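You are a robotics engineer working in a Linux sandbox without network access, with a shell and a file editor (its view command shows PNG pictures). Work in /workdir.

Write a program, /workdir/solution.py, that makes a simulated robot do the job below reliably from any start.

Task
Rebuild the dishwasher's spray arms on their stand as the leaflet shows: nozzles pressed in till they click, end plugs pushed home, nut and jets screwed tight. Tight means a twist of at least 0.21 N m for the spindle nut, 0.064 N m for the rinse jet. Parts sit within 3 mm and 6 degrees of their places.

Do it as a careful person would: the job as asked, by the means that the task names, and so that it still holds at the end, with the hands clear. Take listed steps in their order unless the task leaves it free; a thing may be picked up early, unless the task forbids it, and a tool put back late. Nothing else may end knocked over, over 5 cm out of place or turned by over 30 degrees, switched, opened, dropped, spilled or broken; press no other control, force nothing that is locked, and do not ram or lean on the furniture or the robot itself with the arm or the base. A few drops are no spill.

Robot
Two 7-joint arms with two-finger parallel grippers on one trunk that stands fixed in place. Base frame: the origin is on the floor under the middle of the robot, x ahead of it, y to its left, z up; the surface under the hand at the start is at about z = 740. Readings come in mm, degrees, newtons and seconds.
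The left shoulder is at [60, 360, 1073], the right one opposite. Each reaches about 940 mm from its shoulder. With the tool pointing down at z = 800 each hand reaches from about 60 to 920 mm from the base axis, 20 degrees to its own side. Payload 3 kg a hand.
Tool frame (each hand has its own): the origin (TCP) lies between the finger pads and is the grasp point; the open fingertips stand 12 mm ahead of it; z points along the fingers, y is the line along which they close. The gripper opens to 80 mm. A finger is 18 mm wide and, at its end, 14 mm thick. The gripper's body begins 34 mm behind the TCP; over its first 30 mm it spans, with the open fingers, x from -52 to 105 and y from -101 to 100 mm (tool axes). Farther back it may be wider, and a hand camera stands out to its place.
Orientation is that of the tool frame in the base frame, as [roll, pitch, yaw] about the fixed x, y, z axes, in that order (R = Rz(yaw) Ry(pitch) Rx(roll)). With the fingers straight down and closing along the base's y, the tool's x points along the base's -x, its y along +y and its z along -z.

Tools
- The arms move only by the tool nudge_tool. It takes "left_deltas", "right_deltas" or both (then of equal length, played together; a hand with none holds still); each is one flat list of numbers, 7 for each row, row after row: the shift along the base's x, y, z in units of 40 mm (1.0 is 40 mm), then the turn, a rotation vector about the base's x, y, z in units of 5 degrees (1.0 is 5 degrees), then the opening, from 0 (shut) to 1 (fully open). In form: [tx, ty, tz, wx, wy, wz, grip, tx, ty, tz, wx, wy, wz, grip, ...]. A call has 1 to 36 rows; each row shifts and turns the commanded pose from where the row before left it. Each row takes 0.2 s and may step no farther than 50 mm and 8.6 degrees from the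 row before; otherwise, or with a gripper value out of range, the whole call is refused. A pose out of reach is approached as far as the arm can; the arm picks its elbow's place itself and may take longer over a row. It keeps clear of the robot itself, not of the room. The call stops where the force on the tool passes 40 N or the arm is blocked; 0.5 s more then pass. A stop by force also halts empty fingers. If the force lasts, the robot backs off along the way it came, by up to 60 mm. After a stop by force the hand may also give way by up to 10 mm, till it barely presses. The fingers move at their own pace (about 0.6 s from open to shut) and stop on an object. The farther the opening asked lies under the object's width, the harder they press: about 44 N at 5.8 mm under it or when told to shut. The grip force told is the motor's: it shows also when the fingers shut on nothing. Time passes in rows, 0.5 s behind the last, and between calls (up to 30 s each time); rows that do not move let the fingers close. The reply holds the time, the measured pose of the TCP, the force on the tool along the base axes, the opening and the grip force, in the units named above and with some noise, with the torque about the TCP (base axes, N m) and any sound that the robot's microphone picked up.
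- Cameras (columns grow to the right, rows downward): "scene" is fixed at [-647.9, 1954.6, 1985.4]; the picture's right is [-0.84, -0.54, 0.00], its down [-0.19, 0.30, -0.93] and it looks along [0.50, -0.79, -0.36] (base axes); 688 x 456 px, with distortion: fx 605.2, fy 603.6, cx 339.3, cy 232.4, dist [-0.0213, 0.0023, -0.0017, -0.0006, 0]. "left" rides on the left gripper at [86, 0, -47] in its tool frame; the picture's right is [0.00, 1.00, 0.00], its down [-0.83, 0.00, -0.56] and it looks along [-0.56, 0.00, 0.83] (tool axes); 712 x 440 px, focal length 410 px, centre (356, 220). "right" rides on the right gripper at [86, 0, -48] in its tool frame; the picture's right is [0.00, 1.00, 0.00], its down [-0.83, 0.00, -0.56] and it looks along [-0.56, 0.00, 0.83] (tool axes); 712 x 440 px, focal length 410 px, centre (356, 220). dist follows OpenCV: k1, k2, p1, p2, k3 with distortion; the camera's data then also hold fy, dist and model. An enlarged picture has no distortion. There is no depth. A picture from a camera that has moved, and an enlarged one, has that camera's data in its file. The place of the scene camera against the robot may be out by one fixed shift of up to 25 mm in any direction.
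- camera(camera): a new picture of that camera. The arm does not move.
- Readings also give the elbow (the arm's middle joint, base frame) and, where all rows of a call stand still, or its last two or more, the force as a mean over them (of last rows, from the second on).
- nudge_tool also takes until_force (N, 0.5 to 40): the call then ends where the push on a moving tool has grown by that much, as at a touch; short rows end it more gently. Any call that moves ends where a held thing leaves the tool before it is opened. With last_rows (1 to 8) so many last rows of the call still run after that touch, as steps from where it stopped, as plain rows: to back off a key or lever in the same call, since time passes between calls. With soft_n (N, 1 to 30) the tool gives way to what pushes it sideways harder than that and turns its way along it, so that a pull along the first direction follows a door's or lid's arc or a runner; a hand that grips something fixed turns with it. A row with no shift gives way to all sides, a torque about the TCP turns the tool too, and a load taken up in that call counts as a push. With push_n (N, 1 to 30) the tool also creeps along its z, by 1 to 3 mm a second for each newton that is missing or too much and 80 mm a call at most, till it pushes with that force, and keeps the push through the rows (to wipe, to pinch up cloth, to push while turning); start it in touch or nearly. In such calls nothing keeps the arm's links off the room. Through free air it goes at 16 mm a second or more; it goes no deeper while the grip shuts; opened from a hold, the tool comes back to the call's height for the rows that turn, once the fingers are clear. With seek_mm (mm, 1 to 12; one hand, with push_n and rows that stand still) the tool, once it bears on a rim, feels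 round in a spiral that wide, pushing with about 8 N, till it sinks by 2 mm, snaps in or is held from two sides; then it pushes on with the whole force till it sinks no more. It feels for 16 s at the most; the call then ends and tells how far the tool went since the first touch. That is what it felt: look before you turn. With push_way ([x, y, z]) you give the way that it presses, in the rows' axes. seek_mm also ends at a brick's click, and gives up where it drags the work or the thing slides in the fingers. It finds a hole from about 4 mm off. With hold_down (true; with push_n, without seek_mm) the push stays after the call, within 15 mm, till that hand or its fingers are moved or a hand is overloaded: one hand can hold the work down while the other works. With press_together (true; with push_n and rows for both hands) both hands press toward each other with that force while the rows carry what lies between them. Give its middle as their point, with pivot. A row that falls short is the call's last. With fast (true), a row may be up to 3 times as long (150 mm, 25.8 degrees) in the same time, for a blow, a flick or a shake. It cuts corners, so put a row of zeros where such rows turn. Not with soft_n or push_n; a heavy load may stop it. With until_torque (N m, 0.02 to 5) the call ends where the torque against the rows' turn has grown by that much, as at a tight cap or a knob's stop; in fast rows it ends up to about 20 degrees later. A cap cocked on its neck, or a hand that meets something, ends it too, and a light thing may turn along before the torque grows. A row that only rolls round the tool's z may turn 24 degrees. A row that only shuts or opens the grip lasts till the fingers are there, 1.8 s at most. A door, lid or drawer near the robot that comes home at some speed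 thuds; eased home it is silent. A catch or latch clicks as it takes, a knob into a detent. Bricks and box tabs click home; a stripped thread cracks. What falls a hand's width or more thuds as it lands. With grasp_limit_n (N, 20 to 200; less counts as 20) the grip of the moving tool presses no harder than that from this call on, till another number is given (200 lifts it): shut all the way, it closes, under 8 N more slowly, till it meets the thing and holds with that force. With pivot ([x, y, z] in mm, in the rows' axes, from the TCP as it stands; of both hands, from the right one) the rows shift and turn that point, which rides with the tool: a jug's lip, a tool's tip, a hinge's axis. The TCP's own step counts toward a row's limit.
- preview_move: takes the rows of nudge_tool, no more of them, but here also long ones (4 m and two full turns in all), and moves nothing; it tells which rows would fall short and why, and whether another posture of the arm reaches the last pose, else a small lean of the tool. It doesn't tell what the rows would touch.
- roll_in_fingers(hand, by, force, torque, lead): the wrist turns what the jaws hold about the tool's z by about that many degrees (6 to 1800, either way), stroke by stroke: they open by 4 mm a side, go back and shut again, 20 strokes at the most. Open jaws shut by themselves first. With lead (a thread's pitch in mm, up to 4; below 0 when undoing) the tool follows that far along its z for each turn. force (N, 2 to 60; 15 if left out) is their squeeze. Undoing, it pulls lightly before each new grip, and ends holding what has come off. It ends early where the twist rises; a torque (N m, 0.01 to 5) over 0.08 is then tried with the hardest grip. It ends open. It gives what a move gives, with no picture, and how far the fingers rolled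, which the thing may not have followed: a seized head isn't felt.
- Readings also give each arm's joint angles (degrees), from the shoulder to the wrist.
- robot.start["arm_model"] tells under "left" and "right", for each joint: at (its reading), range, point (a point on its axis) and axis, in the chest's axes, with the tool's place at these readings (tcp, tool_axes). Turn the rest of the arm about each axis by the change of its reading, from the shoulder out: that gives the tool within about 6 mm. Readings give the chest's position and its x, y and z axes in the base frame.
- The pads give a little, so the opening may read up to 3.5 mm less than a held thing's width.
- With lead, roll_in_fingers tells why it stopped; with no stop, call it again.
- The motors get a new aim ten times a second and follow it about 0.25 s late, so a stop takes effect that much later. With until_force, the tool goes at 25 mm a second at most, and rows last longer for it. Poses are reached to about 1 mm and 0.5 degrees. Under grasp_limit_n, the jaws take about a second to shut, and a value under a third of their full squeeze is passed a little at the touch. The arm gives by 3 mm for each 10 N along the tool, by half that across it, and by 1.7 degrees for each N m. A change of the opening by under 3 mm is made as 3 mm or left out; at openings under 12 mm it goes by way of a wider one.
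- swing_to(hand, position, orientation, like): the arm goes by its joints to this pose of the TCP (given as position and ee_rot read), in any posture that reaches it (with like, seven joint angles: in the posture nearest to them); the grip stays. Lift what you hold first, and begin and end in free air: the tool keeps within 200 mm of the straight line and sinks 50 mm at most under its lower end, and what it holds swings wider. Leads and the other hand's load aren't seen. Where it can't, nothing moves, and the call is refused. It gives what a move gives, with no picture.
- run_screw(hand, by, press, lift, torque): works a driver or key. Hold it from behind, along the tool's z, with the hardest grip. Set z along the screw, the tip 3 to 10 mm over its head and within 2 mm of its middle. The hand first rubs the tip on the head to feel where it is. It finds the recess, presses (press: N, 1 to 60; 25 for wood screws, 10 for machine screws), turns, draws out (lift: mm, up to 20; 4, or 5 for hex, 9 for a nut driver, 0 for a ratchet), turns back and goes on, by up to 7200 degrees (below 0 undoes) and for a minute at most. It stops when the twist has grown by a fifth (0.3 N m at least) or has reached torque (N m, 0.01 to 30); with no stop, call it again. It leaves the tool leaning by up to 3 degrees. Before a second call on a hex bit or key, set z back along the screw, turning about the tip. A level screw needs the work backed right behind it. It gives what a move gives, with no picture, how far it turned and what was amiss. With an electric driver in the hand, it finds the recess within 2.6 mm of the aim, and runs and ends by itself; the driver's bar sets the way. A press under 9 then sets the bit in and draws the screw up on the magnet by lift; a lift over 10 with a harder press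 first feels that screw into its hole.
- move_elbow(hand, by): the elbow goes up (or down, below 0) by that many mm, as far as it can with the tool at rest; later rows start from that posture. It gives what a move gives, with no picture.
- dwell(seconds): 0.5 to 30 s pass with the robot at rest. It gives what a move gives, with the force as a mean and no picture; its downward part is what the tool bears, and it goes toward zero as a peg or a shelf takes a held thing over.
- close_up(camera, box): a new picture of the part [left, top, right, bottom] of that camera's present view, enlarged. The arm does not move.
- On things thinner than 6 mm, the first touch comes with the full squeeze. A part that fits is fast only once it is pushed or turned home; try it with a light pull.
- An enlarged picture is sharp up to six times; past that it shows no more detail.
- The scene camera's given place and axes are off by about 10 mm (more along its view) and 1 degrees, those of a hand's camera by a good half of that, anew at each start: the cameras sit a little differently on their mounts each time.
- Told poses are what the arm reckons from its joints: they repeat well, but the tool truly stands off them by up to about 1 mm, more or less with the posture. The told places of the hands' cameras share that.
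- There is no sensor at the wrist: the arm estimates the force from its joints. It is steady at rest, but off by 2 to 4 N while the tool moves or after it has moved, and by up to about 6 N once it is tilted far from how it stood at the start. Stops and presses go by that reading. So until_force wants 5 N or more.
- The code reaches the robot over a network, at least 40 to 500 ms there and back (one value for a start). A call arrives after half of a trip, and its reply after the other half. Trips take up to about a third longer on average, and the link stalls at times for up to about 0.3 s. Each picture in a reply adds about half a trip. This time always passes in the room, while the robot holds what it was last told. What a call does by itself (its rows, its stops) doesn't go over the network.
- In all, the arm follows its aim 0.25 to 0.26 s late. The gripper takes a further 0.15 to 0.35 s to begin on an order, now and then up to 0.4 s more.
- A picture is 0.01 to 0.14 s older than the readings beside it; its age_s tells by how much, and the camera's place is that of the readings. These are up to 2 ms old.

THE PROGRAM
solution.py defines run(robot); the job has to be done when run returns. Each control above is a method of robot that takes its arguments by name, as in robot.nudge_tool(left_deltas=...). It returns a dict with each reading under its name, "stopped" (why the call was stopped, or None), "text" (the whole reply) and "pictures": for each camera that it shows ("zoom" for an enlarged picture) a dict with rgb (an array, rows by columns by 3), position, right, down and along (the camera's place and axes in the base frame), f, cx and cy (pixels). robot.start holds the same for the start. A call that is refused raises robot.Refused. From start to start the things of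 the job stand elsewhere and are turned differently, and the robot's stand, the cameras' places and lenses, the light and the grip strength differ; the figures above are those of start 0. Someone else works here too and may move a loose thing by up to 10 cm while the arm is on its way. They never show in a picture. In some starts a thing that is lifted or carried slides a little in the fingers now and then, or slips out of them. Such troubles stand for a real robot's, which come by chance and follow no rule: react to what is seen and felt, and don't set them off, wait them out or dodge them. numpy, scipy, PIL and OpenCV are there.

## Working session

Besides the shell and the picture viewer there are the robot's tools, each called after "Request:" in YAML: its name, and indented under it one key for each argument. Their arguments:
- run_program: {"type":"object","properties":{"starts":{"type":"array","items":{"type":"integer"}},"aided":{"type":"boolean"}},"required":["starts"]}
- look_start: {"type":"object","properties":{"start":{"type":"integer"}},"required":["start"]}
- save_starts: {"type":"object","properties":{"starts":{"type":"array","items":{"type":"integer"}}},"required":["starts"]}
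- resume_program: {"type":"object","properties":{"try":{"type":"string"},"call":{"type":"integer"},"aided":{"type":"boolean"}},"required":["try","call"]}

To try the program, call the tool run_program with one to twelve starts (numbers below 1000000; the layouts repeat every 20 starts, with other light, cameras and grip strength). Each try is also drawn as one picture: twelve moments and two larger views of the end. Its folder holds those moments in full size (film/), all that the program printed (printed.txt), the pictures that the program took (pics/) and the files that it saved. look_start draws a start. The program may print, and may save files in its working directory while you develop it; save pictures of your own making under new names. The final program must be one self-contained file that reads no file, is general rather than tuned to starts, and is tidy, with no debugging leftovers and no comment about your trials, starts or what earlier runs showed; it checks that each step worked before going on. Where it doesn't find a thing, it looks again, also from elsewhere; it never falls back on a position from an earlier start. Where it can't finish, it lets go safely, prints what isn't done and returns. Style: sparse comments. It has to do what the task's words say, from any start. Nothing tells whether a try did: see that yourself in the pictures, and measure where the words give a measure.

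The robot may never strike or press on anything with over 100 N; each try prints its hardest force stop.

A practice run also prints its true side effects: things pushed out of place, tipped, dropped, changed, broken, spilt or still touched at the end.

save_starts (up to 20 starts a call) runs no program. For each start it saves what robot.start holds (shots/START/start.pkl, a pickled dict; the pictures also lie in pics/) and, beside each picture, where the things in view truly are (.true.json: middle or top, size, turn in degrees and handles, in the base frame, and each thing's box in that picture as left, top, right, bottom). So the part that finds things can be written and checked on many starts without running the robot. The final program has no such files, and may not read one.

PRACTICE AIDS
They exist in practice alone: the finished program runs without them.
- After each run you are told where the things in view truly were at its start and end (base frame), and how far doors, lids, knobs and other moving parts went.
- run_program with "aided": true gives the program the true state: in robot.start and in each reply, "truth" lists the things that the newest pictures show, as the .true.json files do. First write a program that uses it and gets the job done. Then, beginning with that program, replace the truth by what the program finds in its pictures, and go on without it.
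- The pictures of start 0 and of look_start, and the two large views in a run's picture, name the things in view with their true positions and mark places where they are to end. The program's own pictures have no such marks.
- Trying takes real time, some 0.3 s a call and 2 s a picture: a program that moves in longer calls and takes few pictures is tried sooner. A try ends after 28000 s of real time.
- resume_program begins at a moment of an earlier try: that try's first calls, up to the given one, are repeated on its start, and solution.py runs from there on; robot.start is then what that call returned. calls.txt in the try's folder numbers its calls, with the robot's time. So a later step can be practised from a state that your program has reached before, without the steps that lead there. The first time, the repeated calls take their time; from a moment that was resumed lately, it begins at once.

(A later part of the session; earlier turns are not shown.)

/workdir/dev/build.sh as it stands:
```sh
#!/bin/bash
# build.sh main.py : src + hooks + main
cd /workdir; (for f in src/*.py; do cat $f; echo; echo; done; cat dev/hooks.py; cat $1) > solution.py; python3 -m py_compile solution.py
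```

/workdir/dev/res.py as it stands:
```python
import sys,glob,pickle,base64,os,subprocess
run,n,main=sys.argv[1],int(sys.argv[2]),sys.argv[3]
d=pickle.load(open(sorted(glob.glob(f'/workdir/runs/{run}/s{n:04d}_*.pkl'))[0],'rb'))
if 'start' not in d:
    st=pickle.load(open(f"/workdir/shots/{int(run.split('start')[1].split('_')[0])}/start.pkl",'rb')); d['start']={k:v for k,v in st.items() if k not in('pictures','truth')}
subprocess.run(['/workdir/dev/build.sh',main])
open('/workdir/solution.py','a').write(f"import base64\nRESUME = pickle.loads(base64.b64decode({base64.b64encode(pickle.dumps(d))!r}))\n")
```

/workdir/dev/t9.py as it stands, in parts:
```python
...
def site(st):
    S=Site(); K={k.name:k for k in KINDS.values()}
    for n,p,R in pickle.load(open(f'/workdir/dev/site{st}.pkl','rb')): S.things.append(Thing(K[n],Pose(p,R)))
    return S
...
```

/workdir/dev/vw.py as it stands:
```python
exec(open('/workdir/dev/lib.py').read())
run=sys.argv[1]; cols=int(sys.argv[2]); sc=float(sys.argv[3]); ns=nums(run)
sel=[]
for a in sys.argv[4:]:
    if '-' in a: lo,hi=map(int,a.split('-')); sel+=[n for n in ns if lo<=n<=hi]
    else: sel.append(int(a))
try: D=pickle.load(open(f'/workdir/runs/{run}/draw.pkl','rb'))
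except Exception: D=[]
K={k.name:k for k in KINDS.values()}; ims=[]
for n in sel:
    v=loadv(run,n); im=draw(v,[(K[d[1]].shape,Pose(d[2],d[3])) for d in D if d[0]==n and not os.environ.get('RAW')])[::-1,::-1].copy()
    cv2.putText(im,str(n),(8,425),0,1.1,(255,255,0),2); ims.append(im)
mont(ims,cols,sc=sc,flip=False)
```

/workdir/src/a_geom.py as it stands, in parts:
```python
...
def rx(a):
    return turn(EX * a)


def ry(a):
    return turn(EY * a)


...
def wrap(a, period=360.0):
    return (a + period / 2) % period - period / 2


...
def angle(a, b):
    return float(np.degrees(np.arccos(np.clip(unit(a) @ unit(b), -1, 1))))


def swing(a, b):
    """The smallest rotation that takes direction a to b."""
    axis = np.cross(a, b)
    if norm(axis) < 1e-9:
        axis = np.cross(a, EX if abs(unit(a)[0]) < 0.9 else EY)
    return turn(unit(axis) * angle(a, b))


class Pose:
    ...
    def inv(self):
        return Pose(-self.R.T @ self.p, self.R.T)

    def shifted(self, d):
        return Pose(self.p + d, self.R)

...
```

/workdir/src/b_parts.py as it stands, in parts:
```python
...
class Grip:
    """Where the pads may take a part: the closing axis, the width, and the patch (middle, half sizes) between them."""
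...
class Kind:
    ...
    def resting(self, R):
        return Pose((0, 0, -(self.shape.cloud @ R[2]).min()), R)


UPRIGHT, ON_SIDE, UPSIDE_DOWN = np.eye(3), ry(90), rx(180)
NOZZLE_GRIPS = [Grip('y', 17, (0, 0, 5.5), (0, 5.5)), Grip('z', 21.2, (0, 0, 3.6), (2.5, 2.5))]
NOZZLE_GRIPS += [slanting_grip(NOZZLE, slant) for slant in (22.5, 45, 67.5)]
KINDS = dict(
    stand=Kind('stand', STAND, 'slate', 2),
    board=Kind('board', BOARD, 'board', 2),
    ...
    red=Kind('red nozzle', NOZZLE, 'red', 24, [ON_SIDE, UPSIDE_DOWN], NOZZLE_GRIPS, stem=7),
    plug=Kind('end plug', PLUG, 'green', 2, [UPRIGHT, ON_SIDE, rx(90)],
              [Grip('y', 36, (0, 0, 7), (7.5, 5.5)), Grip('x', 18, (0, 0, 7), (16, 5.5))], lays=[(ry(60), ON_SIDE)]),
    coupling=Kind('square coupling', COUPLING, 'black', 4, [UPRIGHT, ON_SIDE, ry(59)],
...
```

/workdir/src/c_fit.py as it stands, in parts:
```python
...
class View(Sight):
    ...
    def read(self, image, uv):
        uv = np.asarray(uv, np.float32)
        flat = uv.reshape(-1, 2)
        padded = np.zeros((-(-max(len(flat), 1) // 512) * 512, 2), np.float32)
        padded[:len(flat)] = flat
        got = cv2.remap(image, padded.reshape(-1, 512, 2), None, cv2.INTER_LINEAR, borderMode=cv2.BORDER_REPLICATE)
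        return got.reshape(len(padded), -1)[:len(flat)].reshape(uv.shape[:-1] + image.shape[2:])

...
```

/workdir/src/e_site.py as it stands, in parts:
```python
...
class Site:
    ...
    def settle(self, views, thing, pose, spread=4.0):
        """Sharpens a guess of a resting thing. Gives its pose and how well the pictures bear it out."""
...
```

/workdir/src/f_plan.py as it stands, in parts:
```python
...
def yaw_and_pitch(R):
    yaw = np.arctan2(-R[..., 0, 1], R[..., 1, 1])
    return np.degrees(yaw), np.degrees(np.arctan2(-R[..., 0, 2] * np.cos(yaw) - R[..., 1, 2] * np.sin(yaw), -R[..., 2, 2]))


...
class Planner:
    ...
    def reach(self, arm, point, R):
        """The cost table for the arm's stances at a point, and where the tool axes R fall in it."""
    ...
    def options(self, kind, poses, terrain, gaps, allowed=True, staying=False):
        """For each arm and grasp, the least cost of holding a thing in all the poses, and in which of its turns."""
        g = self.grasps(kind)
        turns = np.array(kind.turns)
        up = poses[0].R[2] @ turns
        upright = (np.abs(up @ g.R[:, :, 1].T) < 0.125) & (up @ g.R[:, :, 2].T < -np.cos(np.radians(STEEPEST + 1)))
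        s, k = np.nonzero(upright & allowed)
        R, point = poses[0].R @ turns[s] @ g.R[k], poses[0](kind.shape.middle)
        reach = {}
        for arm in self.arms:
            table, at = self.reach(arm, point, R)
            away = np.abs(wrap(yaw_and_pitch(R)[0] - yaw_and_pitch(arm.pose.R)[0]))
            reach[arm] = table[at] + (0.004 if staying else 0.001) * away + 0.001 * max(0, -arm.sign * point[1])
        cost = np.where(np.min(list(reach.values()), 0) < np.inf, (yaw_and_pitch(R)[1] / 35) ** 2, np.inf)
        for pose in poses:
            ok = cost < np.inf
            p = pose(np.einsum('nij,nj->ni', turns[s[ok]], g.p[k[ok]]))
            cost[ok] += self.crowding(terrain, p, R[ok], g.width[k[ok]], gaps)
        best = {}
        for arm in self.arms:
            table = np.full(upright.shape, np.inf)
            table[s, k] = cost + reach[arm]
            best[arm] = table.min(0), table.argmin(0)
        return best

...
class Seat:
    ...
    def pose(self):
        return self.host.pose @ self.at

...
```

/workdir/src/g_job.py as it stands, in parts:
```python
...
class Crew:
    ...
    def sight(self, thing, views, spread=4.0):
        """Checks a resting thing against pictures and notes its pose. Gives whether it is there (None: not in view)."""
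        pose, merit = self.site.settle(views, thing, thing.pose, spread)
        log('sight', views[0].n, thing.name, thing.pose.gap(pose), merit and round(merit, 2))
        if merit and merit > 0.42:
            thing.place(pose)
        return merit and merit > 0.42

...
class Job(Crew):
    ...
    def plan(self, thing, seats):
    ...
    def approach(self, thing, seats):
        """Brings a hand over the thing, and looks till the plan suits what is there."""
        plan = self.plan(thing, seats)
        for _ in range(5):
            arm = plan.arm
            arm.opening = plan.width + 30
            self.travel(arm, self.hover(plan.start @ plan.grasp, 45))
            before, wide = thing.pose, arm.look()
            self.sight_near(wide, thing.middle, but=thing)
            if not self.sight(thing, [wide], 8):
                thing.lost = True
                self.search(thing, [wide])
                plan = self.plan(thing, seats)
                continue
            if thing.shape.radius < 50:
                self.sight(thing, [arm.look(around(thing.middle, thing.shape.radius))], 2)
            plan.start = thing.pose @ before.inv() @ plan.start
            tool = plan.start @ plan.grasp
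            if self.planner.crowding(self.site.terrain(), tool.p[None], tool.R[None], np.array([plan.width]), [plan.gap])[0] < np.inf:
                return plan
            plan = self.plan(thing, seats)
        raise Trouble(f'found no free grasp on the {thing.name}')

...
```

View /tmp/m.png

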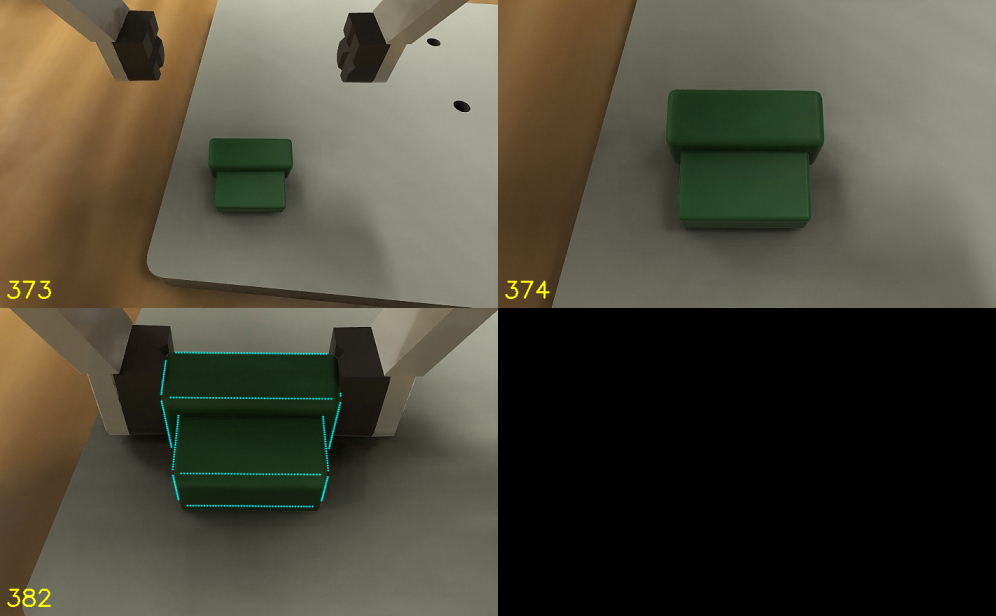

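```bash
cd /workdir; W=330 dev/lg 019_start14 369 | head -40; tail -22 runs/019_start14/log.txt | cut -c1-420 | grep "  \. "; python3 - <<'E'
import pickle,glob
for f in sorted(glob.glob('/workdir/runs/019_start14/v*.pkl')):
    d=pickle.load(open(f,'rb')); print(f[-8:],[(t['centre'],t['yaw'],t['tilt']) for t in d['truth'] if 'plug' in t['name']])
E
```

```text
[369 0s] plan end plug left 0.7 final [765.   360.   769.18] [-90.   0.] [ 672.46 -129.41  783.89] [-78.  -0.] [-6.25 -0.    2.  ] 36 7.0
[370 0s]   . preview_move {'left_deltas': 15} every row is in reach
[371 0s]   . preview_move {'left_deltas': 20} every row is in reach
[373 591s] sight 373 board [0.61 0.32 0.02 0.   0.   0.12] 0.85
[373 591s] sight 373 end plug [ 0.17  8.44  0.01  0.    0.   -0.11] 0.48
[374 591s] sight 374 end plug [-0.01 -0.24 -0.03  0.    0.   -0.1 ] 0.5
[379 599s]   . nudge_tool {'left_deltas': 6, 'until_force': 9} [765.2, 370.7, 775.4] [179.6, -0.1, 89.8] F[1.3, 1.0, 1.6] T[-0.21, 0.21, 0.07] w50.0 g0.0 q[-5, 51, 5, 87, -6, 42, -88]
[384 606s] grip end plug 35.2 36 [ 0.04 -0.5  -0.01  0.1  -0.4   0.01]
[385 606s] load 385 end plug [-0.06 -0.48 -1.47  0.09 -4.72 -0.14] 0.56 35.2
[388 613s] load 388 end plug [ 0.59  0.01 -1.04  0.02 -5.53  0.02] 0.77 35.2
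[389 613s] sight 389 wash arm [ 0.47  0.33 -0.   -0.   -0.    0.13] 0.84
[390 613s] mouth 390 wash arm [ 0.03  0.   -0.    0.    0.    0.  ] 0.84
[391 616s] TROUBLE the left arm did not get through (out of reach)
[391 616s] Traceback (most recent call last):
  File "solution.py", line 1617, in run
    job.fit_one(seats); dump(job, 'step')
  File "solution.py", line 1493, in fit_one
    self.insert(thing, plan)
  File "solution.py", line 1476, in insert
    self.travel(arm, tool(seat.lead + 3).shifted(EZ * 12), margin=4)
  File "solution.py", line 1229, in travel
    arm.fly(self.route(arm, arm.aim, goal, arm.load, margin))
  File "solution.py", line 818, in fly
    raise Trouble(f'the {self.side} arm did not get through ({stopped or "out of reach"})')
<run_path>.Trouble: the left arm did not get through (out of reach)

[391 616s]   . nudge_tool {'left_deltas': 6} [653.9, -154.1, 820.4] [-180.0, -6.9, 102.7] F[0.5, 1.4, 0.2] T[-0.19, 0.11, 0.01] w35.2 g43.7 q[40, 80, 6, 24, -10, 82, -34] left hand out of reach, approached as far as the arm can: row 1 (row 1: the arm is stretched; short by 5.0 mm and 1.0 degrees) head pan, tilt: [5.3, 46.5]
0373.pkl [([606.0, 168.0, 782.0], 103.0, 176), ([765.0, 383.0, 769.0], -90.0, 13)]
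0374.pkl [([606.0, 168.0, 782.0], 103.0, 176), ([765.0, 383.0, 769.0], -90.0, 13)]
0385.pkl [([606.0, 168.0, 782.0], 103.0, 176), ([765.0, 383.0, 769.0], -90.0, 13)]
0388.pkl [([606.0, 168.0, 782.0], 103.0, 176), ([634.0, -147.0, 825.0], -78.0, 8)]
0389.pkl [([606.0, 168.0, 782.0], 103.0, 176), ([634.0, -147.0, 825.0], -78.0, 8)]
0390.pkl [([606.0, 168.0, 782.0], 103.0, 176), ([634.0, -147.0, 825.0], -78.0, 8)]
```

```bash
cd /workdir; python3 - <<'E'
s=open('src/b_parts.py').read()
s=s.replace("""        return Pose((0, 0, -(self.shape.cloud @ R[2]).min()), R)
""","""        return Pose((0, 0, -(self.shape.cloud @ R[2]).min()), R)

    def rockings(self, pose):
        \"\"\"The pose, and the ways of resting that differ from it by a slight tilt.\"\"\"
        ups = [rest.R[2] @ spin for rest in self.rests for spin in self.turns[:2] if self.order < 3]
        tilted = [self.resting(pose.R @ swing(up, pose.R[2])) for up in ups if 5 < angle(up, pose.R[2]) < 20]
        return [pose] + [t.shifted(pose.p - self.resting(pose.R).p) for t in tilted]
""")
s=s.replace("[UPRIGHT, ON_SIDE, rx(90)],\n              [Grip('y', 36, (0, 0, 7)","[UPRIGHT, ON_SIDE, ry(103), rx(90)],\n              [Grip('y', 36, (0, 0, 7)")
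open('src/b_parts.py','w').write(s)
s=open('src/g_job.py').read()
s=s.replace("""        pose, merit = self.site.settle(views, thing, thing.pose, spread)
""","""        pose, merit = max((self.site.settle(views, thing, guess, spread) for guess in thing.kind.rockings(thing.pose)),
                          key=lambda found: found[1] or 0)
""")
s=s.replace("""            plan.start = thing.pose @ before.inv() @ plan.start
            tool = plan.start @ plan.grasp
            if self.planner""","""            plan.start = thing.pose @ before.inv() @ plan.start
            tool = plan.start @ plan.grasp
            if angle(before.R[2], thing.pose.R[2]) < 5 and self.planner""")
open('src/g_job.py','w').write(s)
s=open('src/f_plan.py').read()
s=s.replace("""            table, at = self.reach(arm, point, R)
            away = np.abs(wrap(yaw_and_pitch(R)[0] - yaw_and_pitch(arm.pose.R)[0]))
            reach[arm] = table[at] + (0.004""","""            strain = np.max([table[at] for table, at in (self.reach(arm, pose(kind.shape.middle), R) for pose in poses)], 0)
            away = np.abs(wrap(yaw_and_pitch(R)[0] - yaw_and_pitch(arm.pose.R)[0]))
            reach[arm] = strain + (0.004""")
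open('src/f_plan.py','w').write(s)
E
python3 dev/res.py 018_start14 369 dev/m1.py
```

```text
(no output)
```

Request:
resume_program:
  try: "018_start14"
  call: 369
  aided: true

```text
start 14: the program ran to its end; ended at 732 s after 97 calls; force stops 0; side effects: none; picture: runs/020_start14/film.png
truly, at the start (base frame, mm): spray arm stand middle [638.0, 28.0, 793.0], turned -78.0 degrees; bearing bush middle [523.0, -276.0, 769.0], turned -77.0 degrees; steel wash arm middle [650.0, 401.0, 774.0], turned -5.0 degrees; square coupling middle [544.0, -340.0, 775.0], turned -77.0 degrees; steel rinse arm middle [666.0, -378.0, 768.0], turned -77.0 degrees; thrust ring middle [586.0, -260.0, 764.0], turned -77.0 degrees; arm end plug middle [699.0, 283.0, 775.0], turned -98.0 degrees; arm end plug middle [767.0, 277.0, 775.0], turned -98.0 degrees; spindle nut middle [688.0, -298.0, 768.0], turned -77.0 degrees; blue wash nozzle middle [534.0, 341.0, 763.0], turned -95.0 degrees; blue wash nozzle middle [589.0, 337.0, 763.0], turned -95.0 degrees; blue wash nozzle middle [583.0, 277.0, 763.0], turned -95.0 degrees; blue wash nozzle middle [638.0, 272.0, 763.0], turned -95.0 degrees; red wash nozzle middle [543.0, 213.0, 748.0], turned -46.0 degrees; red wash nozzle middle [644.0, 332.0, 763.0], turned -95.0 degrees; rinse jet middle [752.0, -221.0, 765.0], turned -77.0 degrees
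truly, at the end (base frame, mm): spray arm stand middle [638.0, 28.0, 793.0], turned -78.0 degrees; steel wash arm middle [637.0, 30.0, 788.0], turned -77.0 degrees; square coupling middle [638.0, 27.0, 817.0], turned -77.0 degrees; steel rinse arm middle [637.0, 30.0, 842.0], turned -78.0 degrees; thrust ring middle [586.0, -260.0, 764.0], turned -77.0 degrees; arm end plug middle [605.0, 171.0, 783.0], turned 103.0 degrees; arm end plug middle [670.0, -112.0, 783.0], turned -78.0 degrees; spindle nut middle [688.0, -298.0, 768.0], turned -77.0 degrees; blue wash nozzle middle [619.0, 110.0, 795.0], turned -97.0 degrees; blue wash nozzle middle [655.0, -50.0, 795.0], turned -97.0 degrees; blue wash nozzle middle [648.0, -17.0, 795.0], turned -97.0 degrees; blue wash nozzle middle [627.0, 77.0, 795.0], turned -96.0 degrees; red wash nozzle middle [612.0, 143.0, 796.0], turned 28.0 degrees; red wash nozzle middle [663.0, -83.0, 795.0], turned -97.0 degrees; rinse jet middle [752.0, -221.0, 765.0], turned -77.0 degrees; grey nozzle board middle [643.0, 327.0, 750.0], turned -95.0 degrees
```

```bash
cd /workdir; W=360 dev/lg 020_start14 369 | head -90
```

```text
[369 0s] plan end plug left 0.8 final [765.   360.   769.18] [-90.  -7.] [ 672.46 -129.41  783.89] [-78.  -8.] [-6.85 -0.    2.86] 36 7.0
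[370 0s]   . preview_move {'left_deltas': 15} every row is in reach
[371 0s]   . preview_move {'left_deltas': 20} every row is in reach
[373 591s] sight 373 board [0.67 0.27 0.1  0.   0.   0.16] 0.76
[373 591s] sight 373 end plug [  0.35   8.85   3.26 -13.    -0.02   0.18] 0.71
[374 591s] sight 374 end plug [-0.08 -0.21 -0.16 -0.   -0.   -0.27] 0.65
[374 591s] plan end plug left 1.1 final [765.27 368.65 772.28] [-90. -20.] [ 672.46 -129.41  783.89] [-78.  -8.] [3.87 0.   2.47] 36 7.0
[375 591s]   . preview_move {'left_deltas': 3} every row is in reach
[376 591s]   . preview_move {'left_deltas': 26} every row is in reach
[378 595s] sight 378 board [ 0.2  -0.08  0.1   0.    0.    0.04] 0.78
[378 595s] sight 378 end plug [ 0.04 -0.18 -0.    0.    0.   -0.04] 0.75
[379 595s] sight 379 end plug [ 0.   -0.07 -0.04 -0.    0.    0.1 ] 0.69
[384 603s]   . nudge_tool {'left_deltas': 6, 'until_force': 9} [765.2, 371.7, 775.4] [179.9, 20.5, 89.9] F[0.8, 1.9, 1.9] T[-0.15, 0.24, -0.05] w50.0 g0.1 q[-19, 54, 17, 85, 9, 46, -104]
[386 606s] grip end plug 35.2 36 [-0.22  0.13 -0.17  0.    0.19 -0.04]
[387 606s] load 387 end plug [ 0.6  -0.54 -0.73 -0.12  0.18  0.04] 0.71 35.2
[390 613s] load 390 end plug [ 0.04  0.04  0.   -0.07 -0.05  0.09] 0.71 35.2
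[391 613s] sight 391 wash arm [ 0.94  0.35  0.06 -0.    0.    0.11] 0.83
[392 613s] mouth 392 wash arm [-0.    0.12  0.04  0.    0.    0.  ] 0.83
[397 622s] over [-0.5   0.15  0.22  0.06 -0.12 -0.42] [ 1.5 -0.1  1. ]
[399 625s]   . nudge_tool {'left_deltas': 14, 'until_force': 6} [674.4, -128.5, 786.9] [-179.9, 7.6, 102.4] F[-1.0, 0.3, 0.1] T[-0.14, 0.08, 0.13] w35.2 g43.4 q[32, 63, 8, 64, -3, 48, -40]
[399 625s] in False [ 0.65 -1.59 -0.18  0.06 -0.12 -0.32] [-1.   0.3  0.1] 
[400 625s] TRUTH [('spray arm stand', [638.0, 28.0, 793.0], -78.0, 0), ('arm end plug', [606.0, 168.0, 782.0], 103.0, 176), ('arm end plug', [671.0, -116.0, 783.0], -78.0, 0)]
[401 629s]   . nudge_tool {'left_deltas': 11, 'until_force': 9} [673.4, -123.1, 787.1] [-179.9, 7.8, 102.6] F[0.7, -2.6, 0.8] T[-0.01, 0.01, 0.06] w35.2 g43.0 q[32, 62, 9, 66, -3, 47, -40] stopped in row 11 (left hand): the force on the tool changed by as much as was asked; the commanded pose now lies on the row's line, as far along as the tool got
[401 629s] push9 True [-0.35  3.81  0.02 -0.14 -0.16 -0.12] [ 0.7 -2.6  0.8] 
[401 629s] TRUTH [('spray arm stand', [638.0, 28.0, 793.0], -78.0, 0)]
[402 631s]   . nudge_tool {'left_deltas': 10, 'until_force': 7} [675.2, -132.5, 787.3] [-180.0, 7.8, 102.5] F[-0.4, 1.4, 0.7] T[-0.18, 0.12, 0.04] w35.2 g44.3 q[32, 64, 9, 62, -3, 48, -40]
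[402 631s] pull False [ 1.45 -5.59  0.22 -0.12 -0.26 -0.21] [-0.4  1.4  0.7] 
[403 635s]   . nudge_tool {'left_deltas': 15, 'until_force': 14} [672.2, -122.8, 788.5] [180.0, 8.0, 102.4] F[3.9, -10.9, 1.5] T[-0.11, 0.22, 0.0] w35.2 g43.8 q[32, 61, 9, 67, -3, 46, -40]
[403 635s] push14 False [-1.55  4.11  1.42 -0.31 -0.3  -0.31] [  3.9 -10.9   1.5] 
[403 635s] TRUTH [('spray arm stand', [638.0, 28.0, 793.0], -78.0, 0)]
[404 638s]   . nudge_tool {'left_deltas': 11, 'until_force': 7} [674.7, -127.2, 786.3] [-179.7, 7.6, 102.8] F[-4.0, 2.8, 2.4] T[-0.2, 0.27, 0.17] w35.2 g44.2 q[32, 63, 9, 64, -3, 48, -40]
[404 638s] pull False [ 0.95 -0.29 -0.78  0.01  0.07  0.05] [-4.   2.8  2.4] 
[405 641s]   . nudge_tool {'left_deltas': 10, 'until_force': 20} [672.7, -122.7, 787.7] [180.0, 8.0, 102.6] F[2.9, -9.5, 1.3] T[0.01, 0.19, 0.12] w35.2 g43.7 q[32, 61, 9, 67, -3, 46, -40]
[405 641s] push20 False [-1.05  4.21  0.62 -0.31 -0.3  -0.11] [ 2.9 -9.5  1.3] 
[405 641s] TRUTH [('spray arm stand', [638.0, 28.0, 793.0], -78.0, 0)]
[406 644s]   . nudge_tool {'left_deltas': 11, 'until_force': 7} [674.8, -127.5, 786.6] [-179.9, 7.7, 102.6] F[-1.7, 2.2, 2.1] T[-0.15, 0.16, 0.15] w35.2 g43.8 q[32, 63, 9, 64, -3, 48, -40]
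[406 644s] pull False [ 1.05 -0.59 -0.48 -0.04 -0.14 -0.12] [-1.7  2.2  2.1] 
[407 645s]   . nudge_tool {'left_deltas': 4, 'until_force': 6} [674.1, -124.5, 786.7] [-179.9, 7.8, 102.5] F[0.2, 0.9, 0.8] T[-0.11, 0.2, 0.03] w35.2 g44.2 q[32, 62, 9, 65, -3, 47, -40]
[407 645s] back False [ 0.35  2.41 -0.38 -0.14 -0.16 -0.22] [0.2 0.9 0.8] 
[408 645s] TRUTH [('spray arm stand', [638.0, 28.0, 793.0], -78.0, 0), ('arm end plug', [605.0, 171.0, 783.0], 103.0, 176), ('arm end plug', [670.0, -112.0, 783.0], -78.0, 0)]
[410 648s] left [ 1.23  1.15 -0.16 -0.   -0.   -0.1 ]
[411 648s] TRUTH [('spray arm stand', [638.0, 28.0, 793.0], -78.0, 0), ('steel wash arm', [637.0, 30.0, 788.0], -77.0, 0), ('arm end plug', [605.0, 171.0, 782.0], 103.0, 176), ('arm end plug', [670.0, -112.0, 783.0], -77.0, 4)]
[411 648s] plan square coupling right 0.6 final [ 543.61 -339.63  759.92] [14.  7.] [638.99  26.29 792.98] [13.  8.] [ 1.79  0.   28.63] 32.0 7.0
[414 656s]   . preview_move {'right_deltas': 13} every row is in reach
[415 656s]   . preview_move {'right_deltas': 17} every row is in reach
[417 661s] sight 417 board [0.12 0.6  0.23 0.   0.   0.03] 0.76
[417 661s] sight 417 rinse arm [0. 0. 0. 0. 0. 0.] None
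[417 661s] sight 417 square coupling [ 0.36  0.14  0.01  0.    0.   -0.42] 0.69
[418 661s] sight 418 square coupling [ 0.02 -0.02  0.09  0.    0.    0.13] 0.67
[420 665s]   . nudge_tool {'right_deltas': 7, 'until_force': 9} [545.7, -338.8, 789.1] [179.9, -7.4, -166.5] F[-1.9, -0.3, 0.8] T[0.35, -0.29, 0.22] w45.6 g0.0 q[15, 24, -11, 134, 7, 30, -15]
[422 668s] grip square coupling 30.8 32.0 [-0.02  0.19  0.24  0.12 -0.07 -0.07]
[423 668s] load 423 square coupling [ 0.75 -0.08  0.73 -0.08  1.93  0.06] 0.62 30.8
[426 674s] load 426 square coupling [-1.28 -0.08 -0.37 -0.01 -1.87 -0.03] 0.59 30.8
[427 674s] sight 427 wash arm [-1.58  3.41 -0.06  0.    0.    0.25] 0.69
[428 674s] mouth 428 stand [-0.2   0.54  0.01  0.    0.    0.  ] 0.66
[433 682s] over [ 0.1   0.05 -0.43 -0.26  0.18  0.05] [-2.8  1.2 -0.4]
[435 685s]   . nudge_tool {'right_deltas': 7, 'until_force': 7} [638.7, 30.9, 875.4] [-179.7, -7.7, -167.1] F[-2.6, 1.1, 0.8] T[-0.09, -0.3, -0.02] w30.8 g44.2 q[36, 43, -3, 82, 5, 62, 18] stopped in row 7 (right hand): the force on the tool changed by as much as was asked; the commanded pose now lies on the row's line, as far along as the tool got
[435 685s] in True [ 0.2   0.15 53.17 -0.26  0.18  0.05] [-2.6  1.1  0.8] 
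[436 692s]   . nudge_tool {'right_deltas': 4, 'push_n': 10, 'push_way': [-0.0, -0.0, -1.0], 'seek_mm': 3} [640.1, 27.6, 830.7] [179.9, -7.6, -167.3] F[-1.3, 0.7, 2.2] T[0.0, -0.15, 0.03] w30.8 g44.2 q[35, 47, -3, 83, 6, 58, 17] the right tool went since the first touch: [1.4, -3.4, -44.6] stopped in row 4 (right hand): it sank and bears again, or is held fro
[437 693s]   . nudge_tool {'right_deltas': 6, 'until_force': 8} [640.5, 28.3, 830.9] [179.9, -7.6, -167.2] F[-1.4, 1.0, 0.3] T[-0.05, -0.27, -0.01] w30.8 g43.5 q[35, 47, -2, 82, 6, 58, 17] stopped in row 4 (right hand): the force on the tool changed by as much as was asked; the commanded pose now lies on the row's line, as far along as the tool got
[437 693s] down True [ 2.   -2.45  8.67  0.15  0.18 -0.1 ] [-1.4  1.   0.3] 
[438 693s] TRUTH [('spray arm stand', [638.0, 28.0, 793.0], -78.0, 0), ('square coupling', [638.0, 28.0, 817.0], -77.0, 0)]
[440 696s] left [ 0.  -0.6 -0.2  0.  -0.  -0.1]
[440 696s] plan rinse arm right 0.2 final [ 666.35 -377.75  759.92] [14. -0.] [637.22  30.24 812.93] [13.  0.] [-0.    0.   15.75] 31.8 7.0
[441 696s]   . preview_move {'right_deltas': 18} every row is in reach
[442 696s]   . preview_move {'right_deltas': 20} every row is in reach
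[444 702s] sight 444 board [-2.67 -1.32 -0.    0.    0.   -0.03] 0.91
[444 702s] sight 444 spindle nut [ 0.21 -0.52  0.01  0.    0.    0.  ] 0.58
[444 702s] sight 444 rinse arm [-0.33 -0.78  0.07  0.    0.   -0.12] 0.71
[447 708s]   . nudge_tool {'right_deltas': 7, 'until_force': 9} [665.8, -378.2, 775.4] [179.9, 0.0, -166.3] F[-1.1, 0.1, -0.2] T[0.04, -0.22, 0.13] w45.6 g0.1 q[7, 38, -8, 113, 10, 30, -22]
[449 711s] grip rinse arm 32.0 31.8 [-0.11  0.23 -0.34  0.1   0.02  0.17]
[450 711s] load 450 rinse arm [ 0.53 -0.02 -0.09  0.02  0.08  0.15] 0.72 32.0
[453 716s] load 453 rinse arm [-0.03 -0.05  0.    0.03 -0.02  0.04] 0.8 32.0
[454 716s] sight 454 wash arm [-0.45  0.59 -0.02  0.    0.   -0.13] 0.76
[455 716s] mouth 455 stand [-0.34 -0.16 -0.    0.    0.    0.  ] 0.6
[460 725s] over [ 0.15  0.28  0.16 -0.17  0.09  0.08] [-0.8  0.6 -2.2]
[462 727s]   . nudge_tool {'right_deltas': 7, 'until_force': 7} [637.2, 30.9, 858.2] [-179.9, -0.1, -167.0] F[-0.3, 0.7, -1.0] T[0.05, -0.02, 0.04] w32.0 g43.5 q[37, 41, -3, 91, 3, 48, 20]
[462 727s] in False [ 0.35  0.08 29.96 -0.17  0.09  0.08] [-0.3  0.7 -1. ] 
[463 729s]   . nudge_tool {'right_deltas': 14, 'until_force': 8} [637.5, 31.3, 850.2] [-179.9, -0.1, -167.0] F[-0.5, 1.0, 0.0] T[0.04, 0.01, 0.2] w32.0 g44.0 q[37, 42, -3, 91, 3, 48, 20] stopped in row 7 (right hand): the force on the tool changed by as much as was asked; the commanded pose now lies on the row's line, as far along as the tool got
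[463 729s] down True [ 0.65  0.48 21.96 -0.17  0.09  0.08] [-0.5  1.   0. ] 
[464 729s] TRUTH [('spray arm stand', [638.0, 28.0, 793.0], -78.0, 0), ('steel wash arm', [637.0, 30.0, 788.0], -77.0, 0), ('steel rinse arm', [637.0, 31.0, 843.0], -77.0, 0), ('arm end plug', [605.0, 171.0, 783.0], 103.0, 176), ('arm end plug', [670.0, -112.0, 783.0], -78.0, 4)]
[466 732s] left [-0.1  -0.2   0.1   0.02 -0.1   0.  ]
[466 732s] TROUBLE found no way to take the thrust ring
[466 732s] TROUBLE found no way to take the thrust ring
[466 732s] TROUBLE found no way to take the thrust ring
[466 732s] TROUBLE found no way to take the thrust ring
[466 732s] TROUBLE found no way to take the thrust ring
[466 732s] Traceback (most recent call last):
  File "solution.py", line 1624, in run
    job.fit_one(seats); dump(job, 'step')
```

```bash
cd /workdir; python3 dev/vw.py 020_start14 2 1 428 434 438 455 461 464; python3 - <<'E'
import pickle,glob
d=pickle.load(open('/workdir/runs/020_start14/v0464.pkl','rb'))
for t in d['truth']:
    if 'rinse arm' in t['name'] or 'coupl' in t['name'] or 'stand' in t['name']: print(t)
d=pickle.load(open('/workdir/runs/020_start14/v0444.pkl','rb'))
for t in d['truth']: print(t)
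E
```

```text
{'name': 'spray arm stand', 'centre': [638.0, 28.0, 793.0], 'size': [260.0, 110.0, 107.0], 'yaw': -78.0, 'tilt': 0, 'foot_top_z': [740.0, 847.0]}
{'name': 'square coupling', 'centre': [638.0, 28.0, 817.0], 'size': [32.0, 32.0, 30.0], 'yaw': -77.0, 'tilt': 2, 'foot_top_z': [801.0, 832.0]}
{'name': 'steel rinse arm', 'centre': [637.0, 31.0, 843.0], 'size': [32.0, 220.0, 16.0], 'yaw': -77.0, 'tilt': 0, 'foot_top_z': [834.0, 851.0]}
{'name': 'spray arm stand', 'centre': [638.0, 28.0, 793.0], 'size': [260.0, 110.0, 107.0], 'yaw': -78.0, 'tilt': 0, 'foot_top_z': [740.0, 847.0]}
{'name': 'bearing bush', 'centre': [638.0, 29.0, 779.0], 'size': [32.0, 32.0, 18.0], 'yaw': -145.0, 'tilt': 0, 'foot_top_z': [770.0, 788.0]}
{'name': 'steel wash arm', 'centre': [637.0, 30.0, 788.0], 'size': [290.0, 36.0, 28.0], 'yaw': -77.0, 'tilt': 0, 'foot_top_z': [774.0, 802.0]}
{'name': 'square coupling', 'centre': [638.0, 28.0, 817.0], 'size': [32.0, 32.0, 30.0], 'yaw': -77.0, 'tilt': 2, 'foot_top_z': [801.0, 832.0]}
{'name': 'steel rinse arm', 'centre': [666.0, -378.0, 768.0], 'size': [32.0, 220.0, 16.0], 'yaw': -77.0, 'tilt': 0, 'foot_top_z': [760.0, 776.0]}
{'name': 'thrust ring', 'centre': [586.0, -260.0, 764.0], 'size': [28.0, 28.0, 8.0], 'yaw': -77.0, 'tilt': 0, 'foot_top_z': [760.0, 768.0]}
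{'name': 'arm end plug', 'centre': [605.0, 171.0, 783.0], 'size': [30.0, 36.0, 18.0], 'yaw': 103.0, 'tilt': 176, 'foot_top_z': [773.0, 792.0]}
{'name': 'arm end plug', 'centre': [670.0, -112.0, 782.0], 'size': [30.0, 36.0, 18.0], 'yaw': -78.0, 'tilt': 4, 'foot_top_z': [773.0, 792.0]}
{'name': 'spindle nut', 'centre': [688.0, -298.0, 768.0], 'size': [32.0, 32.0, 16.0], 'yaw': -77.0, 'tilt': 0, 'foot_top_z': [760.0, 776.0]}
{'name': 'blue wash nozzle', 'centre': [619.0, 110.0, 795.0], 'size': [17.0, 17.0, 21.0], 'yaw': -97.0, 'tilt': 0, 'foot_top_z': [785.0, 806.0]}
{'name': 'blue wash nozzle', 'centre': [655.0, -50.0, 795.0], 'size': [17.0, 17.0, 21.0], 'yaw': -97.0, 'tilt': 0, 'foot_top_z': [785.0, 806.0]}
{'name': 'blue wash nozzle', 'centre': [648.0, -17.0, 795.0], 'size': [17.0, 17.0, 21.0], 'yaw': -97.0, 'tilt': 0, 'foot_top_z': [785.0, 806.0]}
{'name': 'blue wash nozzle', 'centre': [627.0, 77.0, 795.0], 'size': [17.0, 17.0, 21.0], 'yaw': -96.0, 'tilt': 0, 'foot_top_z': [785.0, 806.0]}
{'name': 'red wash nozzle', 'centre': [612.0, 143.0, 796.0], 'size': [17.0, 17.0, 21.0], 'yaw': 28.0, 'tilt': 0, 'foot_top_z': [786.0, 807.0]}
{'name': 'red wash nozzle', 'centre': [663.0, -83.0, 795.0], 'size': [17.0, 17.0, 21.0], 'yaw': -97.0, 'tilt': 0, 'foot_top_z': [785.0, 806.0]}
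{'name': 'rinse jet', 'centre': [752.0, -221.0, 765.0], 'size': [15.0, 17.0, 22.0], 'yaw': -77.0, 'tilt': 0, 'foot_top_z': [754.0, 776.0]}
```

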